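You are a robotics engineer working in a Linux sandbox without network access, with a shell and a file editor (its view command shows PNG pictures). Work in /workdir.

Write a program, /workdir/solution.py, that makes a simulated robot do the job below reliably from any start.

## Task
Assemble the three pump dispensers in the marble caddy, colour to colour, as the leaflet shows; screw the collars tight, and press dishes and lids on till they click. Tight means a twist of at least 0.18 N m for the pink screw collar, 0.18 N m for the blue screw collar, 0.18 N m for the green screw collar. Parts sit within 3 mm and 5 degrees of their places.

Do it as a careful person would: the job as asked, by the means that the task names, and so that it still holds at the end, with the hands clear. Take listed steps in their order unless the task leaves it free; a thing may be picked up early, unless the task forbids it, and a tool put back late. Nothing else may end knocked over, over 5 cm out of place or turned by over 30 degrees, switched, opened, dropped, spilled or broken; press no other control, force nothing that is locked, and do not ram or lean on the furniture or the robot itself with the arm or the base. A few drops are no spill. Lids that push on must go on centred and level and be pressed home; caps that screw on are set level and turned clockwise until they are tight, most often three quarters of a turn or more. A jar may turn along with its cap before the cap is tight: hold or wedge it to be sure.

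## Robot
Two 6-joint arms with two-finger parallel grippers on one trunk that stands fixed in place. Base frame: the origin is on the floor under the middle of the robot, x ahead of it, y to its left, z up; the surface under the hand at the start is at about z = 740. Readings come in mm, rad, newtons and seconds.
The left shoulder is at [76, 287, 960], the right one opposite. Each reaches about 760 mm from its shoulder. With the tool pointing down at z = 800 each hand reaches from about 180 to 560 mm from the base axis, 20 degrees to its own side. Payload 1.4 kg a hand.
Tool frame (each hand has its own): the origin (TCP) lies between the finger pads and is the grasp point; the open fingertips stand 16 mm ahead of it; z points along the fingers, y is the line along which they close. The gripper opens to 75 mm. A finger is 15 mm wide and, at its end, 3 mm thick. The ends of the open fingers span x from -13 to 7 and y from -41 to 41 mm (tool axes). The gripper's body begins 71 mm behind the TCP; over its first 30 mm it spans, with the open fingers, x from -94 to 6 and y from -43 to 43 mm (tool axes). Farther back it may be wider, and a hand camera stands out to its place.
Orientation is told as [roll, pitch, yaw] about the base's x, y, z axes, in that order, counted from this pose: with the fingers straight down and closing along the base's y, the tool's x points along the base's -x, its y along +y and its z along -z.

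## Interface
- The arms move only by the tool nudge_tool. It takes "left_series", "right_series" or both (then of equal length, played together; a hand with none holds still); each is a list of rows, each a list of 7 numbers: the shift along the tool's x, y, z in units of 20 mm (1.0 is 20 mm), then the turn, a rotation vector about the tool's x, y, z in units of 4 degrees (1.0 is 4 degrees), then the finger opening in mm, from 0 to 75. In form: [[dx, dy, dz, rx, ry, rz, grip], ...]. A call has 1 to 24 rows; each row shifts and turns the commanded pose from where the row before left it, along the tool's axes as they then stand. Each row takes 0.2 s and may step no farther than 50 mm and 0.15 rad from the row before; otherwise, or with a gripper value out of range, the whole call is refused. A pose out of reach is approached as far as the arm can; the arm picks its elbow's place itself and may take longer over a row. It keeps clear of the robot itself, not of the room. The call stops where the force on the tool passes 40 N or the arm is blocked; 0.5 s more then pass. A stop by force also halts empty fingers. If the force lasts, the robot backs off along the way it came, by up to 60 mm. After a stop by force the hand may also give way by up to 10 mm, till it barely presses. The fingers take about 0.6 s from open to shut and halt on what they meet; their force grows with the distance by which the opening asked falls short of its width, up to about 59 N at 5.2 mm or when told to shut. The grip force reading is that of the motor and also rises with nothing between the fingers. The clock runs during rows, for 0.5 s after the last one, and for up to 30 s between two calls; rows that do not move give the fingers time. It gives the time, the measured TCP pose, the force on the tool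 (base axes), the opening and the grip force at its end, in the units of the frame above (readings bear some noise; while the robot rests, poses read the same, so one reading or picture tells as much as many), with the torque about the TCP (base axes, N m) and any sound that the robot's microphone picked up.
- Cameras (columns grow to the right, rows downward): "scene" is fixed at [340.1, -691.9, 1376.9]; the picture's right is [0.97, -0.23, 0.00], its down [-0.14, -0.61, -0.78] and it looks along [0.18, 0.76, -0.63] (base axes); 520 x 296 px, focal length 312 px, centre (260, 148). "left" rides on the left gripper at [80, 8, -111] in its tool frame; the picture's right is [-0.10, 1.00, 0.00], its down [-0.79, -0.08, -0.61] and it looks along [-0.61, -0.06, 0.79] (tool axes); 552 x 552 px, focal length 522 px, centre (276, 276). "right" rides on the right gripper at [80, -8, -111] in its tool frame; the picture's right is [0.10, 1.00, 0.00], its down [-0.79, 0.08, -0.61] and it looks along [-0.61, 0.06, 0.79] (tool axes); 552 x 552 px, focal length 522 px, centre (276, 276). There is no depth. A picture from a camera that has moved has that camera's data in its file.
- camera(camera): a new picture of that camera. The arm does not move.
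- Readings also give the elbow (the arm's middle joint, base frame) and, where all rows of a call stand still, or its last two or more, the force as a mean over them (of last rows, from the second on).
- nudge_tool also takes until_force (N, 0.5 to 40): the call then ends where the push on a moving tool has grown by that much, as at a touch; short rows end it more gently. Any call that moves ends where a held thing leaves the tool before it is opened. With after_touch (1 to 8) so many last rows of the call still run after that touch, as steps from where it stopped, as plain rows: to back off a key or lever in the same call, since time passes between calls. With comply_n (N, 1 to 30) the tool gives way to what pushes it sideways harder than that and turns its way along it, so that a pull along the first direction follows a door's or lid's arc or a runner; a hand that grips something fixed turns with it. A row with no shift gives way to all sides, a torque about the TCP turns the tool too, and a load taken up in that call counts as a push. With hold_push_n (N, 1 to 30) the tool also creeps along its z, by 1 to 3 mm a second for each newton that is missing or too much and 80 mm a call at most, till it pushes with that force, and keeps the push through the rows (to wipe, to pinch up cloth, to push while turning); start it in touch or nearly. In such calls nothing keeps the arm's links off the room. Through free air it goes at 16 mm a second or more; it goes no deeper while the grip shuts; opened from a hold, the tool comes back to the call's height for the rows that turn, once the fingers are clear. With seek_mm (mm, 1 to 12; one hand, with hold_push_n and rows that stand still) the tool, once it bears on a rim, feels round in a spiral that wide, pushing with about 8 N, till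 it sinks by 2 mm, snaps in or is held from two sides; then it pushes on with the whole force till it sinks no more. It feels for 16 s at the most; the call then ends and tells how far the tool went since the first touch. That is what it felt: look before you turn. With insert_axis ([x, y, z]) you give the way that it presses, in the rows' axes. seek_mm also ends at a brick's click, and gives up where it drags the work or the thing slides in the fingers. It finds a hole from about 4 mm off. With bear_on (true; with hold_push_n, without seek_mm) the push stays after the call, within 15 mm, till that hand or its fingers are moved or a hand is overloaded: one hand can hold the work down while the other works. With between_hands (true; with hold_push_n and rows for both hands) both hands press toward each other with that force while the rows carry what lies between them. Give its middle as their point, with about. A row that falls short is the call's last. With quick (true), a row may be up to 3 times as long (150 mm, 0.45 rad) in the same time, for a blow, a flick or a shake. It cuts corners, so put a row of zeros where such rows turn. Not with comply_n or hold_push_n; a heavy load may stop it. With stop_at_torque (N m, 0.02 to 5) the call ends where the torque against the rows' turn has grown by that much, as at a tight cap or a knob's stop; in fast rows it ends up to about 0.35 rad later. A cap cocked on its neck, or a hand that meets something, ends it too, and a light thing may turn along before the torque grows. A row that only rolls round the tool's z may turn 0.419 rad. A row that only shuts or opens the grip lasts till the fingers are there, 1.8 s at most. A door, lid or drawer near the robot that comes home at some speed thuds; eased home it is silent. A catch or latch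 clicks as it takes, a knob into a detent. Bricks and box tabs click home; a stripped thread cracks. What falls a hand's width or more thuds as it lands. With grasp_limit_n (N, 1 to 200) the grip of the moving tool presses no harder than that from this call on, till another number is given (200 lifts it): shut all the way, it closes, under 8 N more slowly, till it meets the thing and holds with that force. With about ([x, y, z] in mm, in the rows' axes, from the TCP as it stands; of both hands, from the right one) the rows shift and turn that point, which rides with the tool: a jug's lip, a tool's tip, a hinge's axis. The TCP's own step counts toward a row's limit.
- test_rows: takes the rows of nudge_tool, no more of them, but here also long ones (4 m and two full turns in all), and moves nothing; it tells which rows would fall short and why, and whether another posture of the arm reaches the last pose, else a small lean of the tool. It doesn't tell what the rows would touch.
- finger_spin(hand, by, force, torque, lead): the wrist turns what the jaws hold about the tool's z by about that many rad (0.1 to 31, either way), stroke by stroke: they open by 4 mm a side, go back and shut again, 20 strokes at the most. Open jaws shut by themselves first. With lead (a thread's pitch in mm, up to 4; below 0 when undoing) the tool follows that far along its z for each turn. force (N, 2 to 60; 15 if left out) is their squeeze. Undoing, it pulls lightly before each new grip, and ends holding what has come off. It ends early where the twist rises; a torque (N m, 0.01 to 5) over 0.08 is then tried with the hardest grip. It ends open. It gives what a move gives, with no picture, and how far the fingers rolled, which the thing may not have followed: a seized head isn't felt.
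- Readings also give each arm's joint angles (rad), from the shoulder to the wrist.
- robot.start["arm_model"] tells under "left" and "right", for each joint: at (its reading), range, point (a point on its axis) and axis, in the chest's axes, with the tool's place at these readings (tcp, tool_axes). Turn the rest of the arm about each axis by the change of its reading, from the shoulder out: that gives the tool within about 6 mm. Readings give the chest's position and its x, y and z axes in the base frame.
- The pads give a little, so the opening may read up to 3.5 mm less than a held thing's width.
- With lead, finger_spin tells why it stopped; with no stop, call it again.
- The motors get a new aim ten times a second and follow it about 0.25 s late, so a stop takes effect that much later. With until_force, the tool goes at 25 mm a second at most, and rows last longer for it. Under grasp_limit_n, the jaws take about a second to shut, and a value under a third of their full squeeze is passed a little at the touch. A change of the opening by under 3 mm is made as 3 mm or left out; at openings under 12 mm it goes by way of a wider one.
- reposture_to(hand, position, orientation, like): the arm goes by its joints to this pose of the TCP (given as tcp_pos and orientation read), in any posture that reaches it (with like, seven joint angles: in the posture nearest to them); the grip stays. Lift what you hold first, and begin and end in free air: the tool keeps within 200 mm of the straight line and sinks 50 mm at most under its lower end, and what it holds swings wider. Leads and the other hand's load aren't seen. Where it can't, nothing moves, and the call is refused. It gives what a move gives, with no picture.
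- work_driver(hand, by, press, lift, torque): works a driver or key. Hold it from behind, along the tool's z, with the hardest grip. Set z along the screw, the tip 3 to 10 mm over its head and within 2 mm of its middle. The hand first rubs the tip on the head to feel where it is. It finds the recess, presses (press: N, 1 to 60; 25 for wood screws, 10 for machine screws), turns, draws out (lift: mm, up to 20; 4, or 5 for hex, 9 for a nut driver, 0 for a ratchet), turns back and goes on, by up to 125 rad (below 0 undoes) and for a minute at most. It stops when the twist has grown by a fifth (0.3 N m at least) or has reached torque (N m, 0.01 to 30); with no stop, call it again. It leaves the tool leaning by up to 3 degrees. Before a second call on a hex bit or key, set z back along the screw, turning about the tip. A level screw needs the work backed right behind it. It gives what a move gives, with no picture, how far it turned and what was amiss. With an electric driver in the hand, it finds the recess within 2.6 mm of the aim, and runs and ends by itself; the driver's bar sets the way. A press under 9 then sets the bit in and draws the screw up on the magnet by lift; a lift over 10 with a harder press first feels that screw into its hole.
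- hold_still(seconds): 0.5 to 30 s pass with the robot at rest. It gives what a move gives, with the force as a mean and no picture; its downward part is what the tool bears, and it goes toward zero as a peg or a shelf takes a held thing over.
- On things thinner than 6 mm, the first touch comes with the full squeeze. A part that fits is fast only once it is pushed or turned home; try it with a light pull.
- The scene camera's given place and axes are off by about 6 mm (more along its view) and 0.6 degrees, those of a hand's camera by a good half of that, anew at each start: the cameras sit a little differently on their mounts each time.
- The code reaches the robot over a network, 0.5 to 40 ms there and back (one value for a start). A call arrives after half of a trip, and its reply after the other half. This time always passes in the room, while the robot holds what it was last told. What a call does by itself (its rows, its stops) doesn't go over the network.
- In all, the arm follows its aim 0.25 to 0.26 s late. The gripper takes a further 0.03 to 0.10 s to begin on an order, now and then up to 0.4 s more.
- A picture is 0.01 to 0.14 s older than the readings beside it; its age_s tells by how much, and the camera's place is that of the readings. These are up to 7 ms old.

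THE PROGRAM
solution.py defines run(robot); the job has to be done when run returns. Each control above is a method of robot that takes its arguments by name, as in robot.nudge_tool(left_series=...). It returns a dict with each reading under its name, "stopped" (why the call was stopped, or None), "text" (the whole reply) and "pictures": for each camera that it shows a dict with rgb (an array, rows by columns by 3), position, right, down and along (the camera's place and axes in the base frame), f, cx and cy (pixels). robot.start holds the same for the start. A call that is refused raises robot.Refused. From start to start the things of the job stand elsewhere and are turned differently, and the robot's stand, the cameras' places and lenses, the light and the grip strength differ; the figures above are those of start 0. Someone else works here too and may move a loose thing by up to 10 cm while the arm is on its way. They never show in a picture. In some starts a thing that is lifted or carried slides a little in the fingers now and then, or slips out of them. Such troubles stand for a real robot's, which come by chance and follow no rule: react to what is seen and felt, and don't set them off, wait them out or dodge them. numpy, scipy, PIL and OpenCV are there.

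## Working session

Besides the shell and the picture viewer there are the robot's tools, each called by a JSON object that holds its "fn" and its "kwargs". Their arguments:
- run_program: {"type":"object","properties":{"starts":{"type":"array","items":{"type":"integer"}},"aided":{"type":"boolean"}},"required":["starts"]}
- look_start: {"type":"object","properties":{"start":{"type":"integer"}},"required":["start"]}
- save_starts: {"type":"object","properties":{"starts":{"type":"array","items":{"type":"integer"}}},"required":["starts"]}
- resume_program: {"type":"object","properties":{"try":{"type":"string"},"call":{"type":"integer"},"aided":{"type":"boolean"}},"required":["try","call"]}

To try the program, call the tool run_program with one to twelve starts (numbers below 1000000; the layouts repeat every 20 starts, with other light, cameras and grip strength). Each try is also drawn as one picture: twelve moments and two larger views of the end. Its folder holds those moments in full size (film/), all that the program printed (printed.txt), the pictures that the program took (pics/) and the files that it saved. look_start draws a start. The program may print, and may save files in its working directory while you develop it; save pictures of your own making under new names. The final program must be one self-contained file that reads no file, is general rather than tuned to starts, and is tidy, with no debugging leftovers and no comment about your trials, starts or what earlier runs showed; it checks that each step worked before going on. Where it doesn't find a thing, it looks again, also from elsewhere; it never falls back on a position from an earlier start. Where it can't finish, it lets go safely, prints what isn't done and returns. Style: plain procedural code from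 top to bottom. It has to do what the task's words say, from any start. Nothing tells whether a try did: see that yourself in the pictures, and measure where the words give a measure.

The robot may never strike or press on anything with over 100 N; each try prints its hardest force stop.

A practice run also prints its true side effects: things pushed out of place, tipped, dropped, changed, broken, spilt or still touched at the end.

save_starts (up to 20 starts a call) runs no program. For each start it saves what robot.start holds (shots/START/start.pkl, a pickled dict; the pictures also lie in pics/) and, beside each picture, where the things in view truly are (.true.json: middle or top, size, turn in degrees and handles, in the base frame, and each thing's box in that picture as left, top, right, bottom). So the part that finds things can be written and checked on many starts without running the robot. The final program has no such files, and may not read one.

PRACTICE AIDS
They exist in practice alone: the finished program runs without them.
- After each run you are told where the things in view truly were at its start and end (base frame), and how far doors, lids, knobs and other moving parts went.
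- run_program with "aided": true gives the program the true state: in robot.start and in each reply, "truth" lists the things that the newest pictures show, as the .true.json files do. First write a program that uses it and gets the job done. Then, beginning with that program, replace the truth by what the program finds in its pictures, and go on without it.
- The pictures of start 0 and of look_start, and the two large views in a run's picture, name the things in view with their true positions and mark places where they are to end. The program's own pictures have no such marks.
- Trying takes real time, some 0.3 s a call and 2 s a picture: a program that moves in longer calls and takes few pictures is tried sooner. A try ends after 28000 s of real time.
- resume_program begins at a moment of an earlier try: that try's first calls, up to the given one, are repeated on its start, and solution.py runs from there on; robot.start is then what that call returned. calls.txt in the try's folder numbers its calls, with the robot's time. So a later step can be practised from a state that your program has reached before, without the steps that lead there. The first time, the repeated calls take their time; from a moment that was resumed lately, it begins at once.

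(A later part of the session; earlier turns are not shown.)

```bash
cd /workdir; cat dev/p5.py dev/p6.py; cat dev/harness.py dev/res.sh dev/build.sh dev/ov.py
```

```text
# ---------------------------------------------------------------- handling

GRIP_FORCE = 40
TWIST = 0.25                        # N m at which a collar counts as tight


def set_grip(arm, opening):
    arm.grip = float(opening)
    rows = [[0, 0, 0, 0, 0, 0, arm.grip]] * 3
    note_reply(arm, arm.robot.nudge_tool(**{arm.side + "_series": rows}, grasp_limit_n=GRIP_FORCE))


def holds(arm, thing):
    return -5 < arm.opening - PARTS[thing.kind].width < 3


def grip(arm, thing):
    set_grip(arm, 0)
    if not holds(arm, thing):
        set_grip(arm, PARTS[thing.kind].width + 16)
        raise Trouble(f"the fingers missed the {thing.name}")
    arm.held, arm.hold = thing, inv(tool_pose(arm)) @ thing.pose


def let_go(arm):
    set_grip(arm, PARTS[arm.held.kind].width + 13)
    arm.held = None


def check_hold(arm, view, things):
    """See how the held part sits in the fingers now."""
    thing, tool = arm.held, tool_pose(arm)
    thing.pose = tool @ arm.hold
    if not holds(arm, thing) or not (sight(view, things, thing, 2, 0.03) or sight(view, things, thing, 6, 0.15)):
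        raise Trouble(f"the {thing.name} is not in the fingers as it should be")
    arm.hold = inv(tool) @ thing.pose


def pick(arm, things, thing, plan):
    """Close in on a loose part, looking again at every step, then grip and lift it."""
    arm.grip = min(PARTS[thing.kind].width + 22, 75)
    travel(arm, things, raised(grasp_pose(thing, thing.pose, plan.tilt, plan.pick_yaw), 50))
    for height, lift in ((20, 0), (0, 0), (0, 12), (0, 12), (0, 12)):
        thing.pose = standing(thing.pose)
        if not sight(look(arm), things, thing, 4 if height else 2, 0.01, tinted=True):
            raise Trouble(f"the {thing.name} is not where it was")
        yaw = min(headings(arm, thing, thing.pose), key=lambda heading: abs(heading - plan.pick_yaw))
        goal = grasp_pose(thing, thing.pose, plan.tilt, yaw)
        if np.linalg.norm(gap(goal, tool_pose(arm))[:3]) < 2.2:
            break
        move(arm, *[raised(goal, level) for level in (lift, height) if level >= height], step=5)
    thing.origin = standing(thing.pose)
    grip(arm, thing)
    check_hold(arm, look(arm), things)
    move(arm, raised(tool_pose(arm), 45), step=6)
    check_hold(arm, look(arm), things)


def placing_tool(arm, place, yaw):
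    """The tool pose, heading about along yaw, that puts the held part at a place."""
    turn = yaw - yaw_of(place @ inv(arm.hold))
    turn = turn if arm.held.shape.round else np.round(turn / (np.pi / 2)) * np.pi / 2
    return place @ upright(0, 0, 0, turn) @ inv(arm.hold)


def put_down(arm, things, place, yaw):
    """Set the held part down on the table and draw the hand away."""
    thing, goal = arm.held, placing_tool(arm, place, yaw)
    travel(arm, things, raised(goal, 45))
    move(arm, raised(goal, 8), step=4)
    path = path_to(arm, goal, step=3)
    follow(arm, path + path[-1:] * 3, [2] * len(path) + [0] * 3)
    thing.pose = place
    let_go(arm)
    move(arm, raised(tool_pose(arm), 50), step=8)


def vantage(arm, things, tool):
    """A pose at a safe height near the tool pose from which the camera sees the base past the held part."""
    base, tool, options = base_of(things, arm.held), overhead(arm, things, tool)[-2], []
    screens = [(other.shape, other.pose, 0.3) for other in others(things, base, arm.held)]
    for back in range(0, 201, 40):
        for side in range(-80, 81, 40):
            pose = frame(rot(UP * yaw_of(tool)) @ (-back, side, 0)) @ tool
            seen = outline(view_from(arm, pose), base.shape, base.pose, screens + [(arm.held.shape, pose @ arm.hold, 3)])
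            options.append((min(seen[3].sum(), 140) - 0.2 * np.hypot(back, side), pose))
    poses = [pose for _, pose in sorted(options, key=lambda option: -option[0])]
    return next((pose for pose in poses if reach_cost(arm, [pose]) < np.inf), tool)


def measure(arm, things, lean):
    """Look at the held part and its base; how far the part is from its seat."""
    view, thing = look(arm), arm.held
    check_hold(arm, view, things)
    base = base_of(things, thing)
    if not (sight(view, things, base, 1.5, lean) or sight(view, things, base, 4, 0.02)):
        raise Trouble(f"the {base.name} can't be seen under the {thing.name}")
    return offset_of(things, thing)


def bring(arm, things, yaw):
    """Carry the held part over its base, which is first looked at from a safe height."""
    thing, base = arm.held, base_of(things, arm.held)
    for _ in range(3):
        travel(arm, things, vantage(arm, things, placing_tool(arm, seat_of(things, thing), yaw)))
        view = look(arm)
        check_hold(arm, view, things)
        base.pose = standing(base.pose)
        if sight(view, things, base, 4, 0.01, tinted=True):
            part = PARTS[thing.kind]
            travel(arm, things, raised(placing_tool(arm, seat_of(things, thing), yaw), part.meets - part.home + 26))
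            return
        find_caddy(arm, things)
    raise Trouble(f"the {base.name} can't be made out")


def lower(arm, things, yaw, height, push=0.0, shift=(0, 0)):
    """Lower the held part to a height over its seat, shifted sideways, and press there for a moment."""
    path = path_to(arm, frame((*shift, height)) @ placing_tool(arm, seat_of(things, arm.held), yaw), step=3.5)
    ramp = list(np.linspace(0, push, int(push // 2.5) + 2)[1:]) if push else []
    pushes = [0] * (len(path) - 1) + ramp + ramp[::-1] + [0, 0]
    follow(arm, path + path[-1:] * (len(pushes) - len(path)), pushes)


def work_in(arm, things, yaw):
    """Lower the lined-up part to rest, sliding it toward the middle where it catches on an edge; whether it got there."""
    thing, part = arm.held, PARTS[arm.held.kind]
    over, rest = part.meets - part.home, part.rests - part.home
    if over - rest > 25:
        lower(arm, things, yaw, over - 12)
        if measure(arm, things, 0.02)[1] > over - 4:
            return False
    level, push, shift = rest, 3, -0.8 * np.array([np.cos(yaw), np.sin(yaw)])      # a touch drives the hand forward
    for _ in range(4):
        lower(arm, things, yaw, level, push, shift)
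        aside, height, _ = measure(arm, things, 0.02)
        if height < rest + 1.8:
            return True
        if aside > 1.0:
            level, push, shift = max(height - 2, rest), 3, (seat_of(things, thing) - thing.pose)[:2, 3] * min(1.5, 3 / aside)
        else:
            level, push, shift = rest, 6, (0, 0)
    return False


def set_on(arm, things, yaw):
    """Bring the held part to rest on its base.  The joints stick, so it is lined up by repeating the same descent."""
    thing, part = arm.held, PARTS[arm.held.kind]
    bring(arm, things, yaw)
    slack = part.slack
    for _ in range(12):
        tool = raised(placing_tool(arm, seat_of(things, thing), yaw), part.meets - part.home)
        move(arm, raised(tool, 26), raised(tool, 7), step=4)
        if measure(arm, things, 0.005)[0] > slack:
            slack += 0.2
        elif work_in(arm, things, yaw):
            thing.seated = True
            return
    raise Trouble(f"the {thing.name} does not go on")


def inspect(arm, things, thing):
    """Look at a part that stands free on its base; how far it is from its seat."""
    view, base = look(arm), base_of(things, thing)
    relative = inv(base.pose) @ thing.pose
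    if not (sight(view, things, base, 2, 0.02) or sight(view, things, base, 5, 0.03)):
        raise Trouble(f"the {base.name} can't be seen")
    thing.pose = base.pose @ upright(*home_of(thing)[:2], max(relative[2, 3], home_of(thing)[2]), yaw_of(relative))
    if not (sight(view, things, thing, 1.5, 0.02) or sight(view, things, thing, 4, 0.06)):
        raise Trouble(f"the {thing.name} can't be seen on the {base.name}")
    return offset_of(things, thing)


def gripping_pose(things, thing, tilt, yaw):
    """The tool pose for gripping a seated part, which may stand higher than home."""
    return grasp_pose(thing, raised(standing(seat_of(things, thing)), offset_of(things, thing)[1]), tilt, yaw)


def reach_for(arm, things, thing, tilt, yaw):
    """Bring the open fingers round a seated part."""
    arm.grip = PARTS[thing.kind].width + 13
    if np.linalg.norm(gap(gripping_pose(things, thing, tilt, yaw), tool_pose(arm))[:3]) > 20:
        travel(arm, things, raised(gripping_pose(things, thing, tilt, yaw), 35))
        inspect(arm, things, thing)
        move(arm, gripping_pose(things, thing, tilt, yaw), step=5)


def screw(arm, things, collar, plan):
    """Turn the collar clockwise, stroke by stroke, till it has twice resisted the twist down on the bottle."""
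    yaws = plan.place_yaw + np.linspace(plan.swing, -plan.swing, round(2 * plan.swing / (3.4 * DEG)) + 1)
    reach_for(arm, things, collar, plan.tilt, yaws[0])
    resisted = 0
    for _ in range(round(1300 * DEG / (2 * plan.swing))):
        move(arm, gripping_pose(things, collar, plan.tilt, yaws[0]))
        inspect(arm, things, collar)
        if np.linalg.norm(gap(gripping_pose(things, collar, plan.tilt, yaws[0]), tool_pose(arm))[:3]) > 3:
            move(arm, gripping_pose(things, collar, plan.tilt, yaws[0]), step=4)
        grip(arm, collar)
        path = path_to(arm, *[gripping_pose(things, collar, plan.tilt, yaw) for yaw in yaws[1:]])
        stop = follow(arm, path + path[-1:], [PARTS["collar"].push] * (len(path) - 1) + [0, 0], stop_at_torque=TWIST)
        if stop:
            follow(arm, [arm.q] * 2)
        let_go(arm)
        resisted = resisted + 1 if stop and "torque" in stop else 0
        if resisted == 2:
            move(arm, gripping_pose(things, collar, plan.tilt, plan.place_yaw))
            return
    raise Trouble(f"the {collar.name} does not screw down")


def press(arm, things, thing, plan):
    """Push a seated part home; a dish or a lid has to click."""
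    if arm.held is None:
        reach_for(arm, things, thing, plan.tilt, plan.place_yaw)
        grip(arm, thing)
        measure(arm, things, 0.02)
        lower(arm, things, plan.place_yaw, 0, PARTS[thing.kind].push)
    if thing.kind in ("dish", "lid"):
        for extra in (0, 4, 8):
            if "snap" not in arm.heard:
                lower(arm, things, plan.place_yaw, 0, PARTS[thing.kind].push + extra)
        thing.clicked = "snap" in arm.heard
    let_go(arm)

# ---------------------------------------------------------------- the job

def plan_fitting(arm, things, thing):
    """How this arm can fit the part, or None."""
    start, base = None if thing.seated else thing.pose, base_of(things, thing)
    for swing in (30 * DEG, 15 * DEG) if thing.kind == "collar" else (0.0,):
        plan = plan_grasp(arm, things, thing, start, seat_of(things, thing), base, swing)
        if plan:
            return plan
    return None


def fit_once(arm, things, thing):
    """One attempt to take the part from where it is to its home."""
    if thing.pose is None:
        raise Trouble(f"the {thing.name} has not been found")
    if arm.held is None:
        thing.plan = plan_fitting(arm, things, thing)
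    plan = thing.plan
    if plan is None:
        raise Trouble(f"no way to hold the {thing.name}")
    if not thing.seated:
        if arm.held is None:
            pick(arm, things, thing, plan)
        arm.heard = ""
        set_on(arm, things, plan.place_yaw)
    if thing.kind == "collar":
        if arm.held is not None:
            let_go(arm)
        screw(arm, things, thing, plan)
    else:
        press(arm, things, thing, plan)
    move(arm, raised(tool_pose(arm), 22), step=6)
    aside, height, lean = inspect(arm, things, thing)
    if aside > 2.5 or height > 2 or lean > 4 * DEG or thing.kind in ("dish", "lid") and not thing.clicked:
        raise Trouble(f"the {thing.name} is not home")


def recover(arm, things, thing):
    """After a failed attempt: draw back, and find the part again unless it is still in the hand or on its seat."""
    if arm.held is not None and (thing.seated or not holds(arm, thing)):
        let_go(arm)
    move(arm, overhead(arm, things, tool_pose(arm))[0], step=8)
    if arm.held is None and not thing.seated:
        survey(arm, things, (440, arm.sign * 270) if thing.pose is None else thing.pose[:2, 3], [thing])


def fit(arms, things, thing):
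    """Fit one part, starting over where a step fails."""
    for _ in range(5):
        arm = arms[thing.side]
        try:
            fit_once(arm, things, thing)
        except Trouble as trouble:
            print(f"{trouble}; trying again")
            recover(arm, things, thing)
            continue
        thing.fitted = True
        if thing.kind != "bottle":
            bottle = base_of(things, thing)
            bottle.shape, thing.pose = joined(bottle.shape, thing.shape, home_of(thing)), None
        return
    raise Trouble(f"the {thing.name} could not be fitted")


def prepare(robot):
    arms, things = {side: make_arm(robot, side) for side in ("right", "left")}, make_things()
    for arm in arms.values():
        move(arm, rest_pose(arm))
    for arm in arms.values():
        calibrate(arm, things)
        survey(arm, things, (440, arm.sign * 270))
        travel(arm, things, rest_pose(arm))
    return arms, things


def run(robot):
    arms, things = prepare(robot)
    for kind in KINDS:
        for colour in COLOURS[::-1] if kind in KINDS[:2] else COLOURS:
            fit(arms, things, things[kind, colour])
        if kind in ("core", "lid"):
            arm = arms[things[kind, colour].side]
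            travel(arm, things, rest_pose(arm))


# ---------------------------------------------------------------- dev harness
import pickle, time, sys, traceback, builtins
np.set_printoptions(precision=2, suppress=True, linewidth=170)
LOG, FITS, TRUTH = [], [], {}
DEV = Record(view=None, rgb=None, marks=[], n=0, arms=None, things=None, depth=0, file=open('trace.txt', 'w'), quiet=False)
def fmt(d):
    return "[" + " ".join(f"{v:.1f}" for v in d[:3]) + " | " + " ".join(f"{v / DEG:.1f}" for v in d[3:]) + "]"
def trace(*a):
    builtins.print(*a, file=DEV.file, flush=True)
def print(*a):
    builtins.print(*a); trace('>>>', *a)
class Spy:
    def __init__(s, robot):
        s.robot, s.start, s.Refused, s.n = robot, robot.start, robot.Refused, 0
    def __getattr__(s, name):
        def call(**kw):
            rep = getattr(s.robot, name)(**kw)
            s.n += 1; rep['n'] = s.n
            for t in rep.get('truth') or []:
                TRUTH[t['name']] = t
            if rep.get('stopped') or rep.get('heard'):
                trace(f"  !{s.n}", rep.get('stopped'), rep.get('heard'))
            lean_rep = dict(rep)
            if rep.get('pictures'):
                lean_rep['pictures'] = {k: {**p, 'rgb': None} for k, p in rep['pictures'].items()}
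                DEV.rgb_new = list(rep['pictures'].values())[0]['rgb']
                cv2.imwrite(f"raw{s.n:04d}.png", DEV.rgb_new[:, :, ::-1], [cv2.IMWRITE_PNG_COMPRESSION, 1])
            LOG.append((name, kw, lean_rep))
            return rep
        return call
_locate, _look, _sight, _measure, _inspect, _fit, _spot, _plan_fitting, _grip, _calibrate, _run, _follow = locate, look, sight, measure, inspect, fit, spot, plan_fitting, grip, calibrate, run, follow
def flush():
    if DEV.view is not None and DEV.marks:
        im = cv2.resize(DEV.rgb, None, fx=2, fy=2, interpolation=cv2.INTER_CUBIC)
        for at, col in DEV.marks:
            for p in at:
                cv2.circle(im, tuple(np.round(((p + 0.5) * 2 - 0.5) * 8).astype(int)), 7, col, -1, cv2.LINE_AA, 3)
        cv2.imwrite(f"ov{DEV.n:04d}.jpg", im[:830][::-1, ::-1, ::-1], [cv2.IMWRITE_JPEG_QUALITY, 80])
    DEV.marks = []
def look(arm):
    flush()
    v = _look(arm)
    DEV.view, DEV.rgb, DEV.n = v, DEV.rgb_new, arm.robot.n
    trace(f" #{DEV.n} t={arm.reply['clock']:.0f} tool {tool_pose(arm)[:3, 3]} open {arm.opening}")
    return v
def locate(view, shape, prior, spread, screens=(), tries=3):
    f = DEV.last = _locate(view, shape, prior, spread, screens, tries)
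    DEV.marks.append((outline(view, shape, f.pose, screens)[1], (255, 255, 0) if f.quality > 0.6 else (255, 0, 0)))
    FITS.append((DEV.n, shape, view.pose, prior, spread, list(view.screens) + list(screens), f.pose, f.quality))
    return f
def sight(view, things, thing, shift, lean, tinted=False):
    prior = thing.pose; ok = _sight(view, things, thing, shift, lean, tinted); f = DEV.last
    share = tint_share(view, thing.shape, f.pose, thing.tint, screens_for(things, thing))
    trace("    ", thing.name, 'ok' if ok else 'FAIL', f"q {f.quality:.2f} n {f.support:.0f} tint {share:.2f}", fmt(gap(f.pose, prior)))
    return ok
def spot(view, things, thing, middle, reach, doubt=2.0):
    t = time.process_time(); f = _spot(view, things, thing, middle, reach, doubt)
    trace("     spot", thing.name, f and (round(f.quality, 2), round(f.support), f.pose[:3, 3], round(yaw_of(f.pose) / DEG)), f"{time.process_time() - t:.1f}s")
    return f
def truth(thing):
    for name, t in TRUTH.items():
        if thing.kind in name and (thing.kind == 'dish' or thing.colour in name) and 'board' not in name:
            return t['centre'], t['yaw'], t['tilt']
def off(things, thing):
    seat = seat_of(things, thing)
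    return fmt(np.r_[thing.pose[:3, 3] - seat[:3, 3], np.cross(seat[:3, 2], thing.pose[:3, 2])[:2], 0 if thing.shape.round else (yaw_of(thing.pose) - yaw_of(seat) + np.pi / 4) % (np.pi / 2) - np.pi / 4])
def measure(arm, things, lean):
    r = _measure(arm, things, lean); trace('  OFF', off(things, arm.held), 'truth', truth(arm.held), truth(base_of(things, arm.held))); return r
def inspect(arm, things, thing):
    r = _inspect(arm, things, thing); trace('  INSPECT', off(things, thing), 'truth', truth(thing), truth(base_of(things, thing))); return r
def plan_fitting(arm, things, thing):
    p = _plan_fitting(arm, things, thing); trace('PLAN', arm.side, thing.name, p and {k: round(float(v) / (1 if k == 'cost' else DEG), 1) for k, v in vars(p).items()}); return p
def grip(arm, thing):
    before = inv(tool_pose(arm)) @ thing.pose
    try: _grip(arm, thing)
    finally: trace('  grip', arm.opening, arm.reply[arm.side + '_grip_force'], 'part in tool', carry(before, PARTS[thing.kind].grip * UP) - PINCH)
def follow(arm, path, push=0.0, **options):
    r = _follow(arm, path, push, **options)
    if np.max(push) > 0:
        trace(f'  push {np.max(push)} rows {len(path)} F', arm.reply[arm.side + '_wrist_force'], 'T', arm.reply[arm.side + '_ft_torque'], f"yaw {yaw_of(tool_pose(arm)) / DEG:.0f}")
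    return r
def calibrate(arm, things):
    _calibrate(arm, things); trace('CALIBRATED', arm.side, fmt(gap(arm.mount, arm.given_mount)), arm.errors[:6] / DEG, things['caddy'].pose[:3, 3], yaw_of(things['caddy'].pose) / DEG, truth(things['caddy']))
def fit(arms, things, thing):
    if thing.fitted: return
    checkpoint(thing.kind + '_' + thing.colour, arms, things)
    return _fit(arms, things, thing)
def checkpoint(name, arms, things):
    n = arms['left'].robot.n
    pickle.dump(({s: {k: v for k, v in vars(a).items() if k != 'robot'} for s, a in arms.items()}, things, n), open(name + '.ck', 'wb')); trace('CHECKPOINT', name, n)
def restore(robot, path):
    A, things, robot.n = pickle.load(open('/workdir/runs/' + path + '.ck', 'rb'))
    robot.start = {**robot.start, 'pictures': pickle.load(open('/workdir/runs/' + path.split('/')[0] + '/lens.pkl', 'rb'))}
    return {s: Record(robot=robot, **a) for s, a in A.items()}, things
RESUME = None
def run(robot):
    global prepare
    robot = Spy(robot)
    if RESUME:
        saved = restore(robot, RESUME)
        prepare = lambda robot: saved
    pickle.dump({s: {k: robot.start['pictures'][s][k] for k in ('f', 'cx', 'cy')} for s in ('left', 'right')}, open('lens.pkl', 'wb'))
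    try:
        _run(robot)
    except Exception:
        print(traceback.format_exc()[-900:])
    finally:
        flush(); pickle.dump(LOG, open('log.pkl', 'wb')); pickle.dump(FITS, open('fits.pkl', 'wb'))
        print('cpu', round(time.process_time()), 'calls', robot.n)
#!/bin/bash
# usage: res.sh RUN NAME  -> builds a dev solution that resumes at that checkpoint; prints the call number
cd /workdir; dev/build.sh harness.py; R=$(basename runs/$1*); echo "RESUME = '$R/$2'" >> solution.py; echo $R; grep "CHECKPOINT $2" runs/$R/trace.txt
#!/bin/bash
cd /workdir/dev; cat p[0-9].py "$@" > ../solution.py
import sys,glob; from mont import mont; from PIL import Image; import numpy as np
run=glob.glob('/workdir/runs/'+sys.argv[1]+'*')[0]; ns=sys.argv[2].split(',')
def get(n):
    if n[0]=='r':
        return np.array(Image.fromarray(np.array(Image.open(f'{run}/raw{int(n[1:]):04d}.png'))[:415][::-1,::-1]).resize((1104,830),Image.BICUBIC))
    return np.array(Image.open(f'{run}/ov{int(n):04d}.jpg'))
mont([get(n) for n in ns],cols=min(len(ns),2 if len(ns)<=4 else 3),rot=False,size=int(sys.argv[3]) if len(sys.argv)>3 else (640 if len(ns)<=4 else 480))
```

```bash
cd /workdir/runs; head -150 020_start1/trace.txt | cut -c1-170
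```

```text
 #6 t=9 tool [399.05 -29.95 905.51] open 75.0
     spot caddy (np.float64(0.83), 253, array([477.02,  65.91, 757.35]), -91) 1.0s
 #8 t=12 tool [443.05 -24.46 836.51] open 75.0
 #10 t=14 tool [453.55 -22.8  819.61] open 75.0
 #12 t=16 tool [437.94  -2.96 845.94] open 75.0
 #14 t=18 tool [420.56  14.17 816.23] open 75.0
 #16 t=20 tool [420.01  32.57 838.63] open 75.0
 #18 t=22 tool [429.63  42.27 868.64] open 75.0
     spot caddy None 0.7s
 #20 t=24 tool [420.92  38.77 797.65] open 75.0
     spot caddy None 0.5s
 #22 t=27 tool [389.39   0.11 905.49] open 75.0
 #24 t=29 tool [446.32 -27.17 843.66] open 75.0
CALIBRATED right [-3.9 0.8 2.3 | 0.1 -0.2 -0.1] [-0.14  0.06  0.9   3.55  2.79 -0.54] [469.62  30.88 740.  ] -90.83881953163842 ([483.0, 40.0, 753.0], -90.0, 0)
 #27 t=34 tool [ 345.05 -266.1   954.37] open 75.0
     spot pink collar (np.float64(0.8), 39, array([ 349.41, -185.21,  740.37]), 0) 0.2s
     spot blue collar None 0.3s
     spot green collar None 0.3s
     spot pink dish None 0.5s
     spot blue dish None 0.5s
     spot green dish None 0.5s
     spot pink lid (np.float64(0.96), 28, array([ 498.91, -339.67,  749.1 ]), 0) 0.2s
     spot blue lid (np.float64(1.0), 34, array([ 502.46, -190.36,  746.54]), 0) 0.1s
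     spot green lid (np.float64(1.0), 35, array([ 501.17, -265.04,  747.16]), 0) 0.2s
 #29 t=40 tool [ 333.93 -333.34  951.74] open 75.0
     spot blue collar None 0.1s
     spot green collar (np.float64(0.91), 44, array([ 348.16, -338.86,  740.  ]), 0) 0.3s
     spot pink dish None 0.6s
     spot blue dish None 0.6s
     spot green dish None 0.6s
 #31 t=45 tool [ 348.6  -367.51  952.18] open 75.0
     spot blue collar (np.float64(0.91), 53, array([ 347.  , -259.32,  741.25]), 0) 0.3s
     spot pink dish None 0.6s
     spot blue dish None 0.5s
     spot green dish None 0.5s
 #33 t=50 tool [ 352.42 -191.01  951.72] open 75.0
     spot pink dish None 0.6s
     spot blue dish None 0.5s
     spot green dish None 0.6s
 #35 t=54 tool [ 406.97 -273.92  950.68] open 75.0
     spot pink dish (np.float64(0.67), 16, array([ 428.96, -187.18,  739.95]), 0) 0.6s
     spot blue dish None 0.5s
     spot green dish None 0.5s
 #37 t=59 tool [ 287.44 -310.09  952.96] open 75.0
     spot blue dish None 0.5s
     spot green dish None 0.5s
 #39 t=63 tool [ 345.09 -170.09  952.46] open 75.0
     spot blue dish None 0.6s
     spot green dish None 0.6s
 #41 t=66 tool [ 254.53 -190.6   951.96] open 75.0
     spot blue dish (np.float64(0.65), 13, array([428.11, -69.8 , 740.45]), 0) 0.5s
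     spot green dish None 0.4s
 #43 t=70 tool [ 440.65 -225.8   953.18] open 75.0
     spot green dish None 0.5s
 #48 t=78 tool [388.05  58.91 905.38] open 75.0
 #50 t=80 tool [439.28  85.6  839.02] open 75.0
 #52 t=82 tool [475.92  94.91 820.18] open 75.0
 #54 t=84 tool [476.21  86.97 852.2 ] open 75.0
 #56 t=87 tool [437.24  56.88 816.25] open 75.0
 #58 t=89 tool [445.99  16.97 840.06] open 75.0
 #60 t=91 tool [448.16  51.66 857.99] open 75.0
 #62 t=93 tool [444.42  42.35 815.1 ] open 75.0
CALIBRATED left [2.9 -2.2 -7.4 | -0.2 -0.1 0.1] [ 0.03 -0.15 -0.19  0.19  2.31 -0.97] [485.48  46.26 740.  ] -89.33756226015966 ([483.0, 40.0, 753.0], -90.0, 0)
 #65 t=98 tool [347.41 269.75 957.22] open 75.0
     spot pink bottle (np.float64(0.87), 74, array([498.84, 372.3 , 748.47]), -7) 1.2s
     spot blue bottle (np.float64(0.84), 89, array([490.31, 297.83, 746.92]), -7) 1.3s
     spot green bottle None 1.0s
     spot pink core (np.float64(0.73), 38, array([379.8 , 311.38, 750.19]), 0) 0.4s
     spot blue core None 0.4s
     spot green core (np.float64(0.8), 50, array([390.39, 386.5 , 749.28]), 0) 0.4s
 #67 t=105 tool [325.1  367.9  951.39] open 75.0
     spot green bottle (np.float64(0.96), 73, array([509.72, 447.89, 748.24]), 83) 1.4s
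     spot blue core (np.float64(0.76), 43, array([400.16, 461.68, 750.13]), 0) 0.5s
CHECKPOINT bottle_green 68
PLAN left green bottle {'cost': 8.5, 'tilt': 30.0, 'swing': 0.0, 'pick_yaw': -7.3, 'place_yaw': 0.7}
 #70 t=114 tool [509.38 452.04 872.4 ] open 70.1
     green bottle ok q 0.68 n 82 tint 1.00 [-0.3 -0.9 1.8 | 0.2 -0.3 -0.0]
 #72 t=116 tool [502.01 447.03 834.02] open 70.1
     green bottle ok q 0.79 n 155 tint 1.00 [0.2 -1.1 -0.1 | 0.8 -0.2 0.1]
 #74 t=118 tool [503.44 446.26 813.9 ] open 70.1
     green bottle ok q 0.77 n 176 tint 1.00 [-0.1 -0.1 0.3 | 0.7 -0.2 0.0]
  grip 47.4 36.1 part in tool [-1.31 -0.35 -0.4 ]
 #76 t=120 tool [503.68 445.79 814.04] open 47.4
     green bottle ok q 0.81 n 171 tint 1.00 [-0.0 0.1 -0.5 | 0.2 -0.1 0.1]
 #78 t=123 tool [499.94 442.57 851.96] open 47.4
     green bottle ok q 0.91 n 185 tint 1.00 [-0.1 -0.7 -0.0 | -0.6 0.1 -0.7]
 #80 t=128 tool [405.78  16.35 924.96] open 47.4
     green bottle ok q 0.90 n 185 tint 1.00 [-0.1 -0.0 -0.1 | -0.0 0.1 -0.2]
     caddy ok q 1.00 n 127 tint 1.00 [0.2 0.2 0.2 | -0.1 0.1 0.0]
 #83 t=133 tool [484.09 -21.96 837.94] open 47.4
     green bottle ok q 0.88 n 179 tint 1.00 [-0.1 -0.2 0.0 | -0.1 0.0 -0.1]
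     caddy ok q 1.00 n 75 tint 0.50 [0.4 1.0 0.1 | -0.0 0.1 0.1]
  OFF [-1.3 -1.3 25.7 | 0.2 -0.1 0.1] truth ([485.0, -29.0, 815.0], -89.0, 1) ([483.0, 40.0, 753.0], -90.0, 0)
 #85 t=136 tool [486.38 -20.06 836.79] open 47.4
     green bottle ok q 0.84 n 175 tint 1.00 [-0.0 -0.1 0.0 | -0.1 0.0 -0.1]
     caddy ok q 1.00 n 73 tint 0.50 [0.2 0.4 0.4 | -0.0 0.1 -0.0]
  OFF [0.8 -0.2 24.1 | -0.1 -0.2 -0.3] truth ([487.0, -28.0, 813.0], -90.0, 0) ([483.0, 40.0, 753.0], -90.0, 0)
  push 3.0 rows 13 F [0.2, 0.6, 1.1] T [0.0, -0.04, 0.01] yaw 1
 #87 t=140 tool [485.73 -20.73 812.3 ] open 47.4
     green bottle ok q 0.83 n 138 tint 0.88 [-0.3 0.7 0.1 | 0.6 0.1 0.7]
     caddy ok q 1.00 n 168 tint 1.00 [-0.2 -0.6 -0.5 | -0.0 -0.2 0.0]
  OFF [-0.1 0.4 0.1 | 0.4 0.3 0.4] truth ([487.0, -28.0, 789.0], -90.0, 0) ([483.0, 40.0, 753.0], -90.0, 0)
 #90 t=143 tool [484.18 -20.67 825.9 ] open 61.4
     caddy ok q 0.96 n 103 tint 1.00 [-0.6 -0.8 0.6 | 0.0 0.1 -0.1]
     green bottle ok q 0.75 n 143 tint 1.00 [0.3 0.7 -0.4 | 0.3 -0.2 0.4]
  INSPECT [0.3 0.7 -0.3 | 0.3 -0.2 0.8] truth ([487.0, -28.0, 789.0], -90.0, 0) ([483.0, 40.0, 753.0], -90.0, 0)
CHECKPOINT bottle_blue 90
PLAN left blue bottle {'cost': 9.1, 'tilt': 25.0, 'swing': 0.0, 'pick_yaw': -7.3, 'place_yaw': -89.3}
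 #92 t=147 tool [487.9  298.02 871.47] open 70.4
     blue bottle ok q 0.75 n 95 tint 1.00 [-0.7 -0.0 1.6 | 0.1 -0.1 -0.5]
 #94 t=150 tool [484.54 299.5  831.42] open 70.4
     blue bottle ok q 0.79 n 161 tint 1.00 [-0.3 0.7 -0.1 | 0.4 -0.1 0.6]
 #96 t=152 tool [485.91 298.48 815.01] open 70.4
     blue bottle ok q 0.82 n 186 tint 1.00 [-0.2 -1.1 0.3 | 0.5 -0.0 0.0]
  grip 47.4 35.9 part in tool [ 1.26 -1.11  0.83]
 #98 t=154 tool [486.16 298.58 814.43] open 47.4
     blue bottle ok q 0.85 n 176 tint 1.00 [0.5 1.1 -0.5 | -0.2 -0.0 -0.5]
 #100 t=157 tool [482.91 298.79 851.6 ] open 47.4
     blue bottle ok q 0.90 n 186 tint 1.00 [-0.1 0.0 0.0 | 0.0 0.1 0.1]
 #102 t=162 tool [530.11 130.17 928.41] open 47.4
     blue bottle ok q 0.86 n 181 tint 0.88 [-0.4 -0.1 0.2 | -0.2 0.3 -0.3]
     caddy ok q 1.00 n 121 tint 1.00 [-0.6 -2.1 -0.9 | 0.0 0.0 -0.1]
 #105 t=167 tool [485.31  47.26 836.31] open 47.4
     blue bottle ok q 0.87 n 183 tint 0.88 [0.4 0.2 -0.1 | 0.2 -0.3 0.2]
     caddy ok q 0.98 n 91 tint 1.00 [0.8 2.3 0.5 | -0.1 0.0 0.2]
  OFF [-4.2 -2.3 22.3 | 0.3 -0.1 -0.1] truth ([483.0, 38.0, 811.0], 180.0, 0) ([483.0, 40.0, 753.0], -90.0, 0)
 #107 t=170 tool [491.13  47.93 842.31] open 47.4
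     blue bottle ok q 0.89 n 183 tint 0.88 [-0.1 -0.1 0.0 | -0.1 0.0 -0.1]
     caddy ok q 1.00 n 93 tint 1.00 [-0.0 0.3 0.3 | -0.0 0.0 0.0]
  OFF [1.9 -2.1 28.0 | 0.2 -0.4 -0.0] truth ([489.0, 38.0, 817.0], 180.0, 0) ([483.0, 40.0, 753.0], -90.0, 0)
 #109 t=173 tool [487.77  50.44 837.02] open 47.4
     blue bottle ok q 0.87 n 183 tint 0.88 [0.1 0.1 -0.0 | 0.1 -0.0 0.1]
     caddy ok q 0.98 n 90 tint 1.00 [-0.3 -0.2 -0.0 | 0.0 0.0 -0.1]
  OFF [-1.6 0.4 22.7 | 0.0 -0.1 0.1] truth ([485.0, 41.0, 812.0], 180.0, 0) ([483.0, 40.0, 753.0], -90.0, 0)
  push 3.0 rows 13 F [-0.3, 1.2, -0.6] T [0.0, 0.03, -0.03] yaw -89
 #111 t=177 tool [488.99  48.91 814.19] open 47.4
     blue bottle ok q 0.87 n 146 tint 0.88 [0.0 -0.3 0.3 | -0.5 0.0 0.0]
     caddy ok q 1.00 n 111 tint 1.00 [-0.5 -1.2 -0.4 | 0.1 -0.2 -0.1]
  OFF [-0.1 -0.0 0.6 | -0.4 0.4 0.1] truth ([487.0, 40.0, 789.0], 180.0, 1) ([483.0, 40.0, 753.0], -90.0, 0)
 #114 t=180 tool [488.65  49.81 829.42] open 61.4
     caddy ok q 0.97 n 120 tint 1.00 [0.5 0.7 0.7 | -0.1 0.2 0.1]
     blue bottle ok q 0.74 n 141 tint 0.88 [0.3 -0.3 -0.3 | -0.4 -0.4 -0.0]
  INSPECT [0.3 -0.3 0.2 | -0.4 -0.4 0.0] truth ([487.0, 40.0, 789.0], 180.0, 0) ([483.0, 40.0, 753.0], -90.0, 0)
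CHECKPOINT bottle_pink 114
PLAN left pink bottle {'cost': 8.4, 'tilt': 25.0, 'swing': 0.0, 'pick_yaw': -7.2, 'place_yaw': -89.3}
 #116 t=184 tool [497.53 373.11 869.67] open 70.4
     pink bottle ok q 0.79 n 111 tint 1.00 [0.1 -0.3 0.9 | 0.2 -0.1 -0.6]
 #118 t=187 tool [494.71 372.87 838.01] open 70.4
     pink bottle ok q 0.79 n 153 tint 1.00 [0.3 -0.2 0.0 | 0.4 -0.1 0.2]
 #120 t=189 tool [493.37 371.49 814.78] open 70.4
```

```bash
cd /workdir/runs; grep -n ">>>\|PLAN\|CHECKPOINT" 020_start12/trace.txt | cut -c1-170; grep -n -B12 -m2 ">>>" 020_start12/trace.txt | cut -c1-170; ls 020_start12 | head -20
```

```text
53:CHECKPOINT bottle_green 58
54:PLAN left green bottle {'cost': 8.8, 'tilt': 30.0, 'swing': 0.0, 'pick_yaw': -8.9, 'place_yaw': 0.5}
86:CHECKPOINT bottle_blue 80
87:PLAN left blue bottle {'cost': 9.1, 'tilt': 30.0, 'swing': 0.0, 'pick_yaw': -9.0, 'place_yaw': -89.6}
127:CHECKPOINT bottle_pink 108
128:PLAN left pink bottle {'cost': 8.5, 'tilt': 25.0, 'swing': 0.0, 'pick_yaw': -8.9, 'place_yaw': -89.6}
156:CHECKPOINT core_green 128
157:PLAN left green core {'cost': 8.4, 'tilt': 30.0, 'swing': 0.0, 'pick_yaw': 9.5, 'place_yaw': -36.5}
189:CHECKPOINT core_blue 150
190:PLAN left blue core {'cost': 7.5, 'tilt': 25.0, 'swing': 0.0, 'pick_yaw': 20.4, 'place_yaw': -30.7}
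222:CHECKPOINT core_pink 172
223:PLAN left pink core {'cost': 7.5, 'tilt': 20.0, 'swing': 0.0, 'pick_yaw': -2.9, 'place_yaw': -23.5}
255:CHECKPOINT collar_pink 195
256:PLAN right pink collar {'cost': 10.9, 'tilt': 35.0, 'swing': 30.0, 'pick_yaw': 100.0, 'place_yaw': 43.5}
306:>>> the pink bottle can't be seen; trying again
307:PLAN right pink collar {'cost': 5.7, 'tilt': 35.0, 'swing': 30.0, 'pick_yaw': 44.1, 'place_yaw': 44.1}
315:>>> the pink bottle can't be seen; trying again
316:PLAN right pink collar {'cost': 5.7, 'tilt': 35.0, 'swing': 30.0, 'pick_yaw': 44.3, 'place_yaw': 44.3}
324:>>> the pink bottle can't be seen; trying again
325:PLAN right pink collar {'cost': 5.7, 'tilt': 35.0, 'swing': 30.0, 'pick_yaw': 44.4, 'place_yaw': 44.4}
333:>>> the pink bottle can't be seen; trying again
334:PLAN right pink collar {'cost': 5.6, 'tilt': 35.0, 'swing': 30.0, 'pick_yaw': 44.4, 'place_yaw': 44.4}
342:>>> the pink bottle can't be seen; trying again
343:>>> Traceback (most recent call last):
356:>>> cpu 52 calls 256
294-     pink bottle ok q 0.81 n 146 tint 1.00 [-0.4 -0.2 0.5 | 0.5 -0.6 -0.1]
295-  OFF [-0.1 -0.0 6.3 | -0.0 0.1 0.0] truth ([486.0, 107.0, 837.0], -143.0, 1) ([486.0, 107.0, 790.0], -180.0, 1)
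296- #225 t=339 tool [482.25 106.95 848.85] open 50.8
297-     pink bottle FAIL q 0.55 n 42 tint 0.75 [-0.7 1.0 -2.3 | -0.3 1.2 -0.4]
298-     pink bottle ok q 0.62 n 51 tint 0.75 [-0.7 -1.9 -0.2 | -0.7 1.0 -0.7]
299-     pink collar ok q 0.88 n 56 tint 1.00 [0.2 1.2 -0.6 | -0.7 -0.1 -0.0]
300-  INSPECT [0.2 1.2 5.7 | -0.7 -0.1 0.0] truth ([487.0, 108.0, 837.0], -143.0, 0) ([487.0, 108.0, 789.0], -180.0, 0)
301-  grip 36.9 34.1 part in tool [1.96 0.18 2.19]
302-  push 4 rows 20 F [1.0, 2.0, 2.8] T [-0.07, 0.0, 0.0] yaw 14
303- #231 t=351 tool [481.76 103.84 842.68] open 50.8
304-     pink bottle FAIL q 0.47 n 43 tint 0.80 [0.2 1.6 -0.4 | -0.9 0.3 0.0]
305-     pink bottle FAIL q 0.45 n 41 tint 0.80 [0.1 5.7 -2.5 | 0.2 0.6 0.5]
306:>>> the pink bottle can't be seen; trying again
307-PLAN right pink collar {'cost': 5.7, 'tilt': 35.0, 'swing': 30.0, 'pick_yaw': 44.1, 'place_yaw': 44.1}
308- #234 t=356 tool [481.69 104.72 878.8 ] open 50.8
309-     pink bottle ok q 0.73 n 47 tint 1.00 [-0.8 1.5 0.3 | -0.4 0.2 -0.6]
310-     pink collar ok q 0.87 n 59 tint 1.00 [0.2 0.5 -0.2 | -0.1 -0.1 0.0]
311-  INSPECT [0.2 0.6 5.5 | -0.1 -0.1 0.0] truth ([487.0, 108.0, 836.0], 158.0, 0) ([487.0, 108.0, 789.0], 180.0, 0)
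312- #237 t=360 tool [481.06 107.85 844.96] open 50.8
313-     pink bottle FAIL q 0.44 n 50 tint 0.80 [-1.1 1.1 -0.6 | -0.4 0.2 -0.2]
314-     pink bottle FAIL q 0.46 n 49 tint 0.80 [-1.3 1.8 -0.5 | 0.2 0.2 -0.7]
315:>>> the pink bottle can't be seen; trying again
bottle_blue.ck
bottle_green.ck
bottle_pink.ck
calls.txt
collar_pink.ck
core_blue.ck
core_green.ck
core_pink.ck
film
film.png
fits.pkl
lens.pkl
log.pkl
ov0006.jpg
ov0008.jpg
ov0010.jpg
ov0012.jpg
ov0014.jpg
ov0016.jpg
ov0018.jpg
```

```bash
cd /workdir; ./py dev/ov.py 020_start12 231,r231,225,234
```

```text
(no output)
```

View /tmp/a.png

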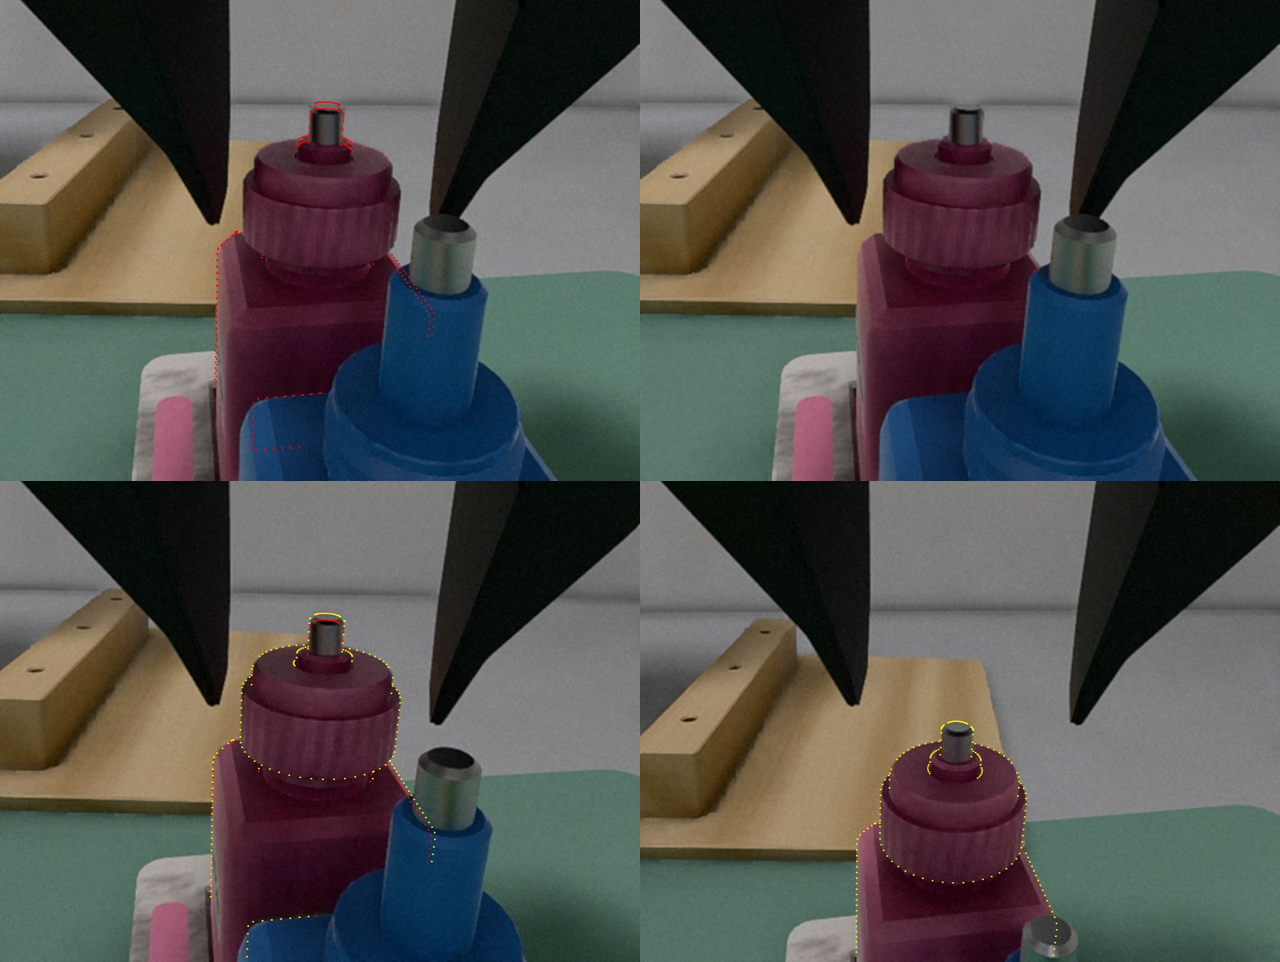

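```bash
cd /workdir; ./py dev/ov.py 020_start1/ 27,r27,35,r35 2>&1 | tail -1; ls runs; sed -i "s#glob.glob('/workdir/runs/'+sys.argv\[1\]+'\*')\[0\]#sorted(glob.glob('/workdir/runs/'+sys.argv[1]+'*'))[0]#" dev/ov.py; ./py dev/ov.py 020_start1 27,r27,35,r35
```

```text
NotADirectoryError: [Errno 20] Not a directory: '/workdir/runs/020_start1/raw0016.png/ov0027.jpg'
002_start9
003_start0
004_start3
005_start6
006_start0
007_start1
008_start1
008_start2
009_start0
010_start0
011_start0
012_start0
013_start0
014_start0
015_start0
016_start0
017_start0
018_start0
019_start0
020_start1
020_start12
020_start2
020_start6
```

View /tmp/a.png

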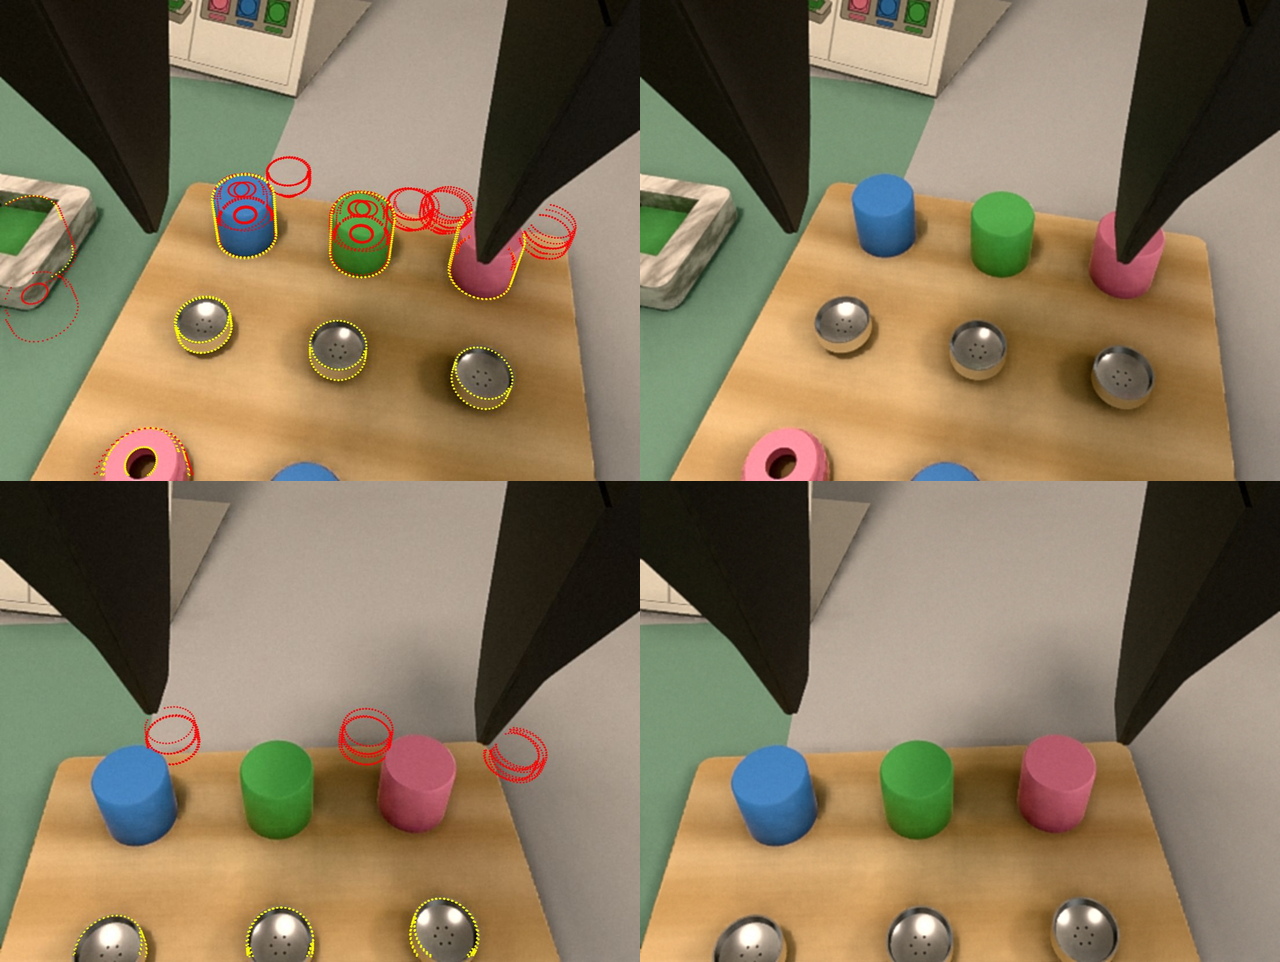

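```bash
cd /workdir; ./py dev/ov.py 020_start1 6,8,10,12,14,16,18,20,22
```

```text
(no output)
```

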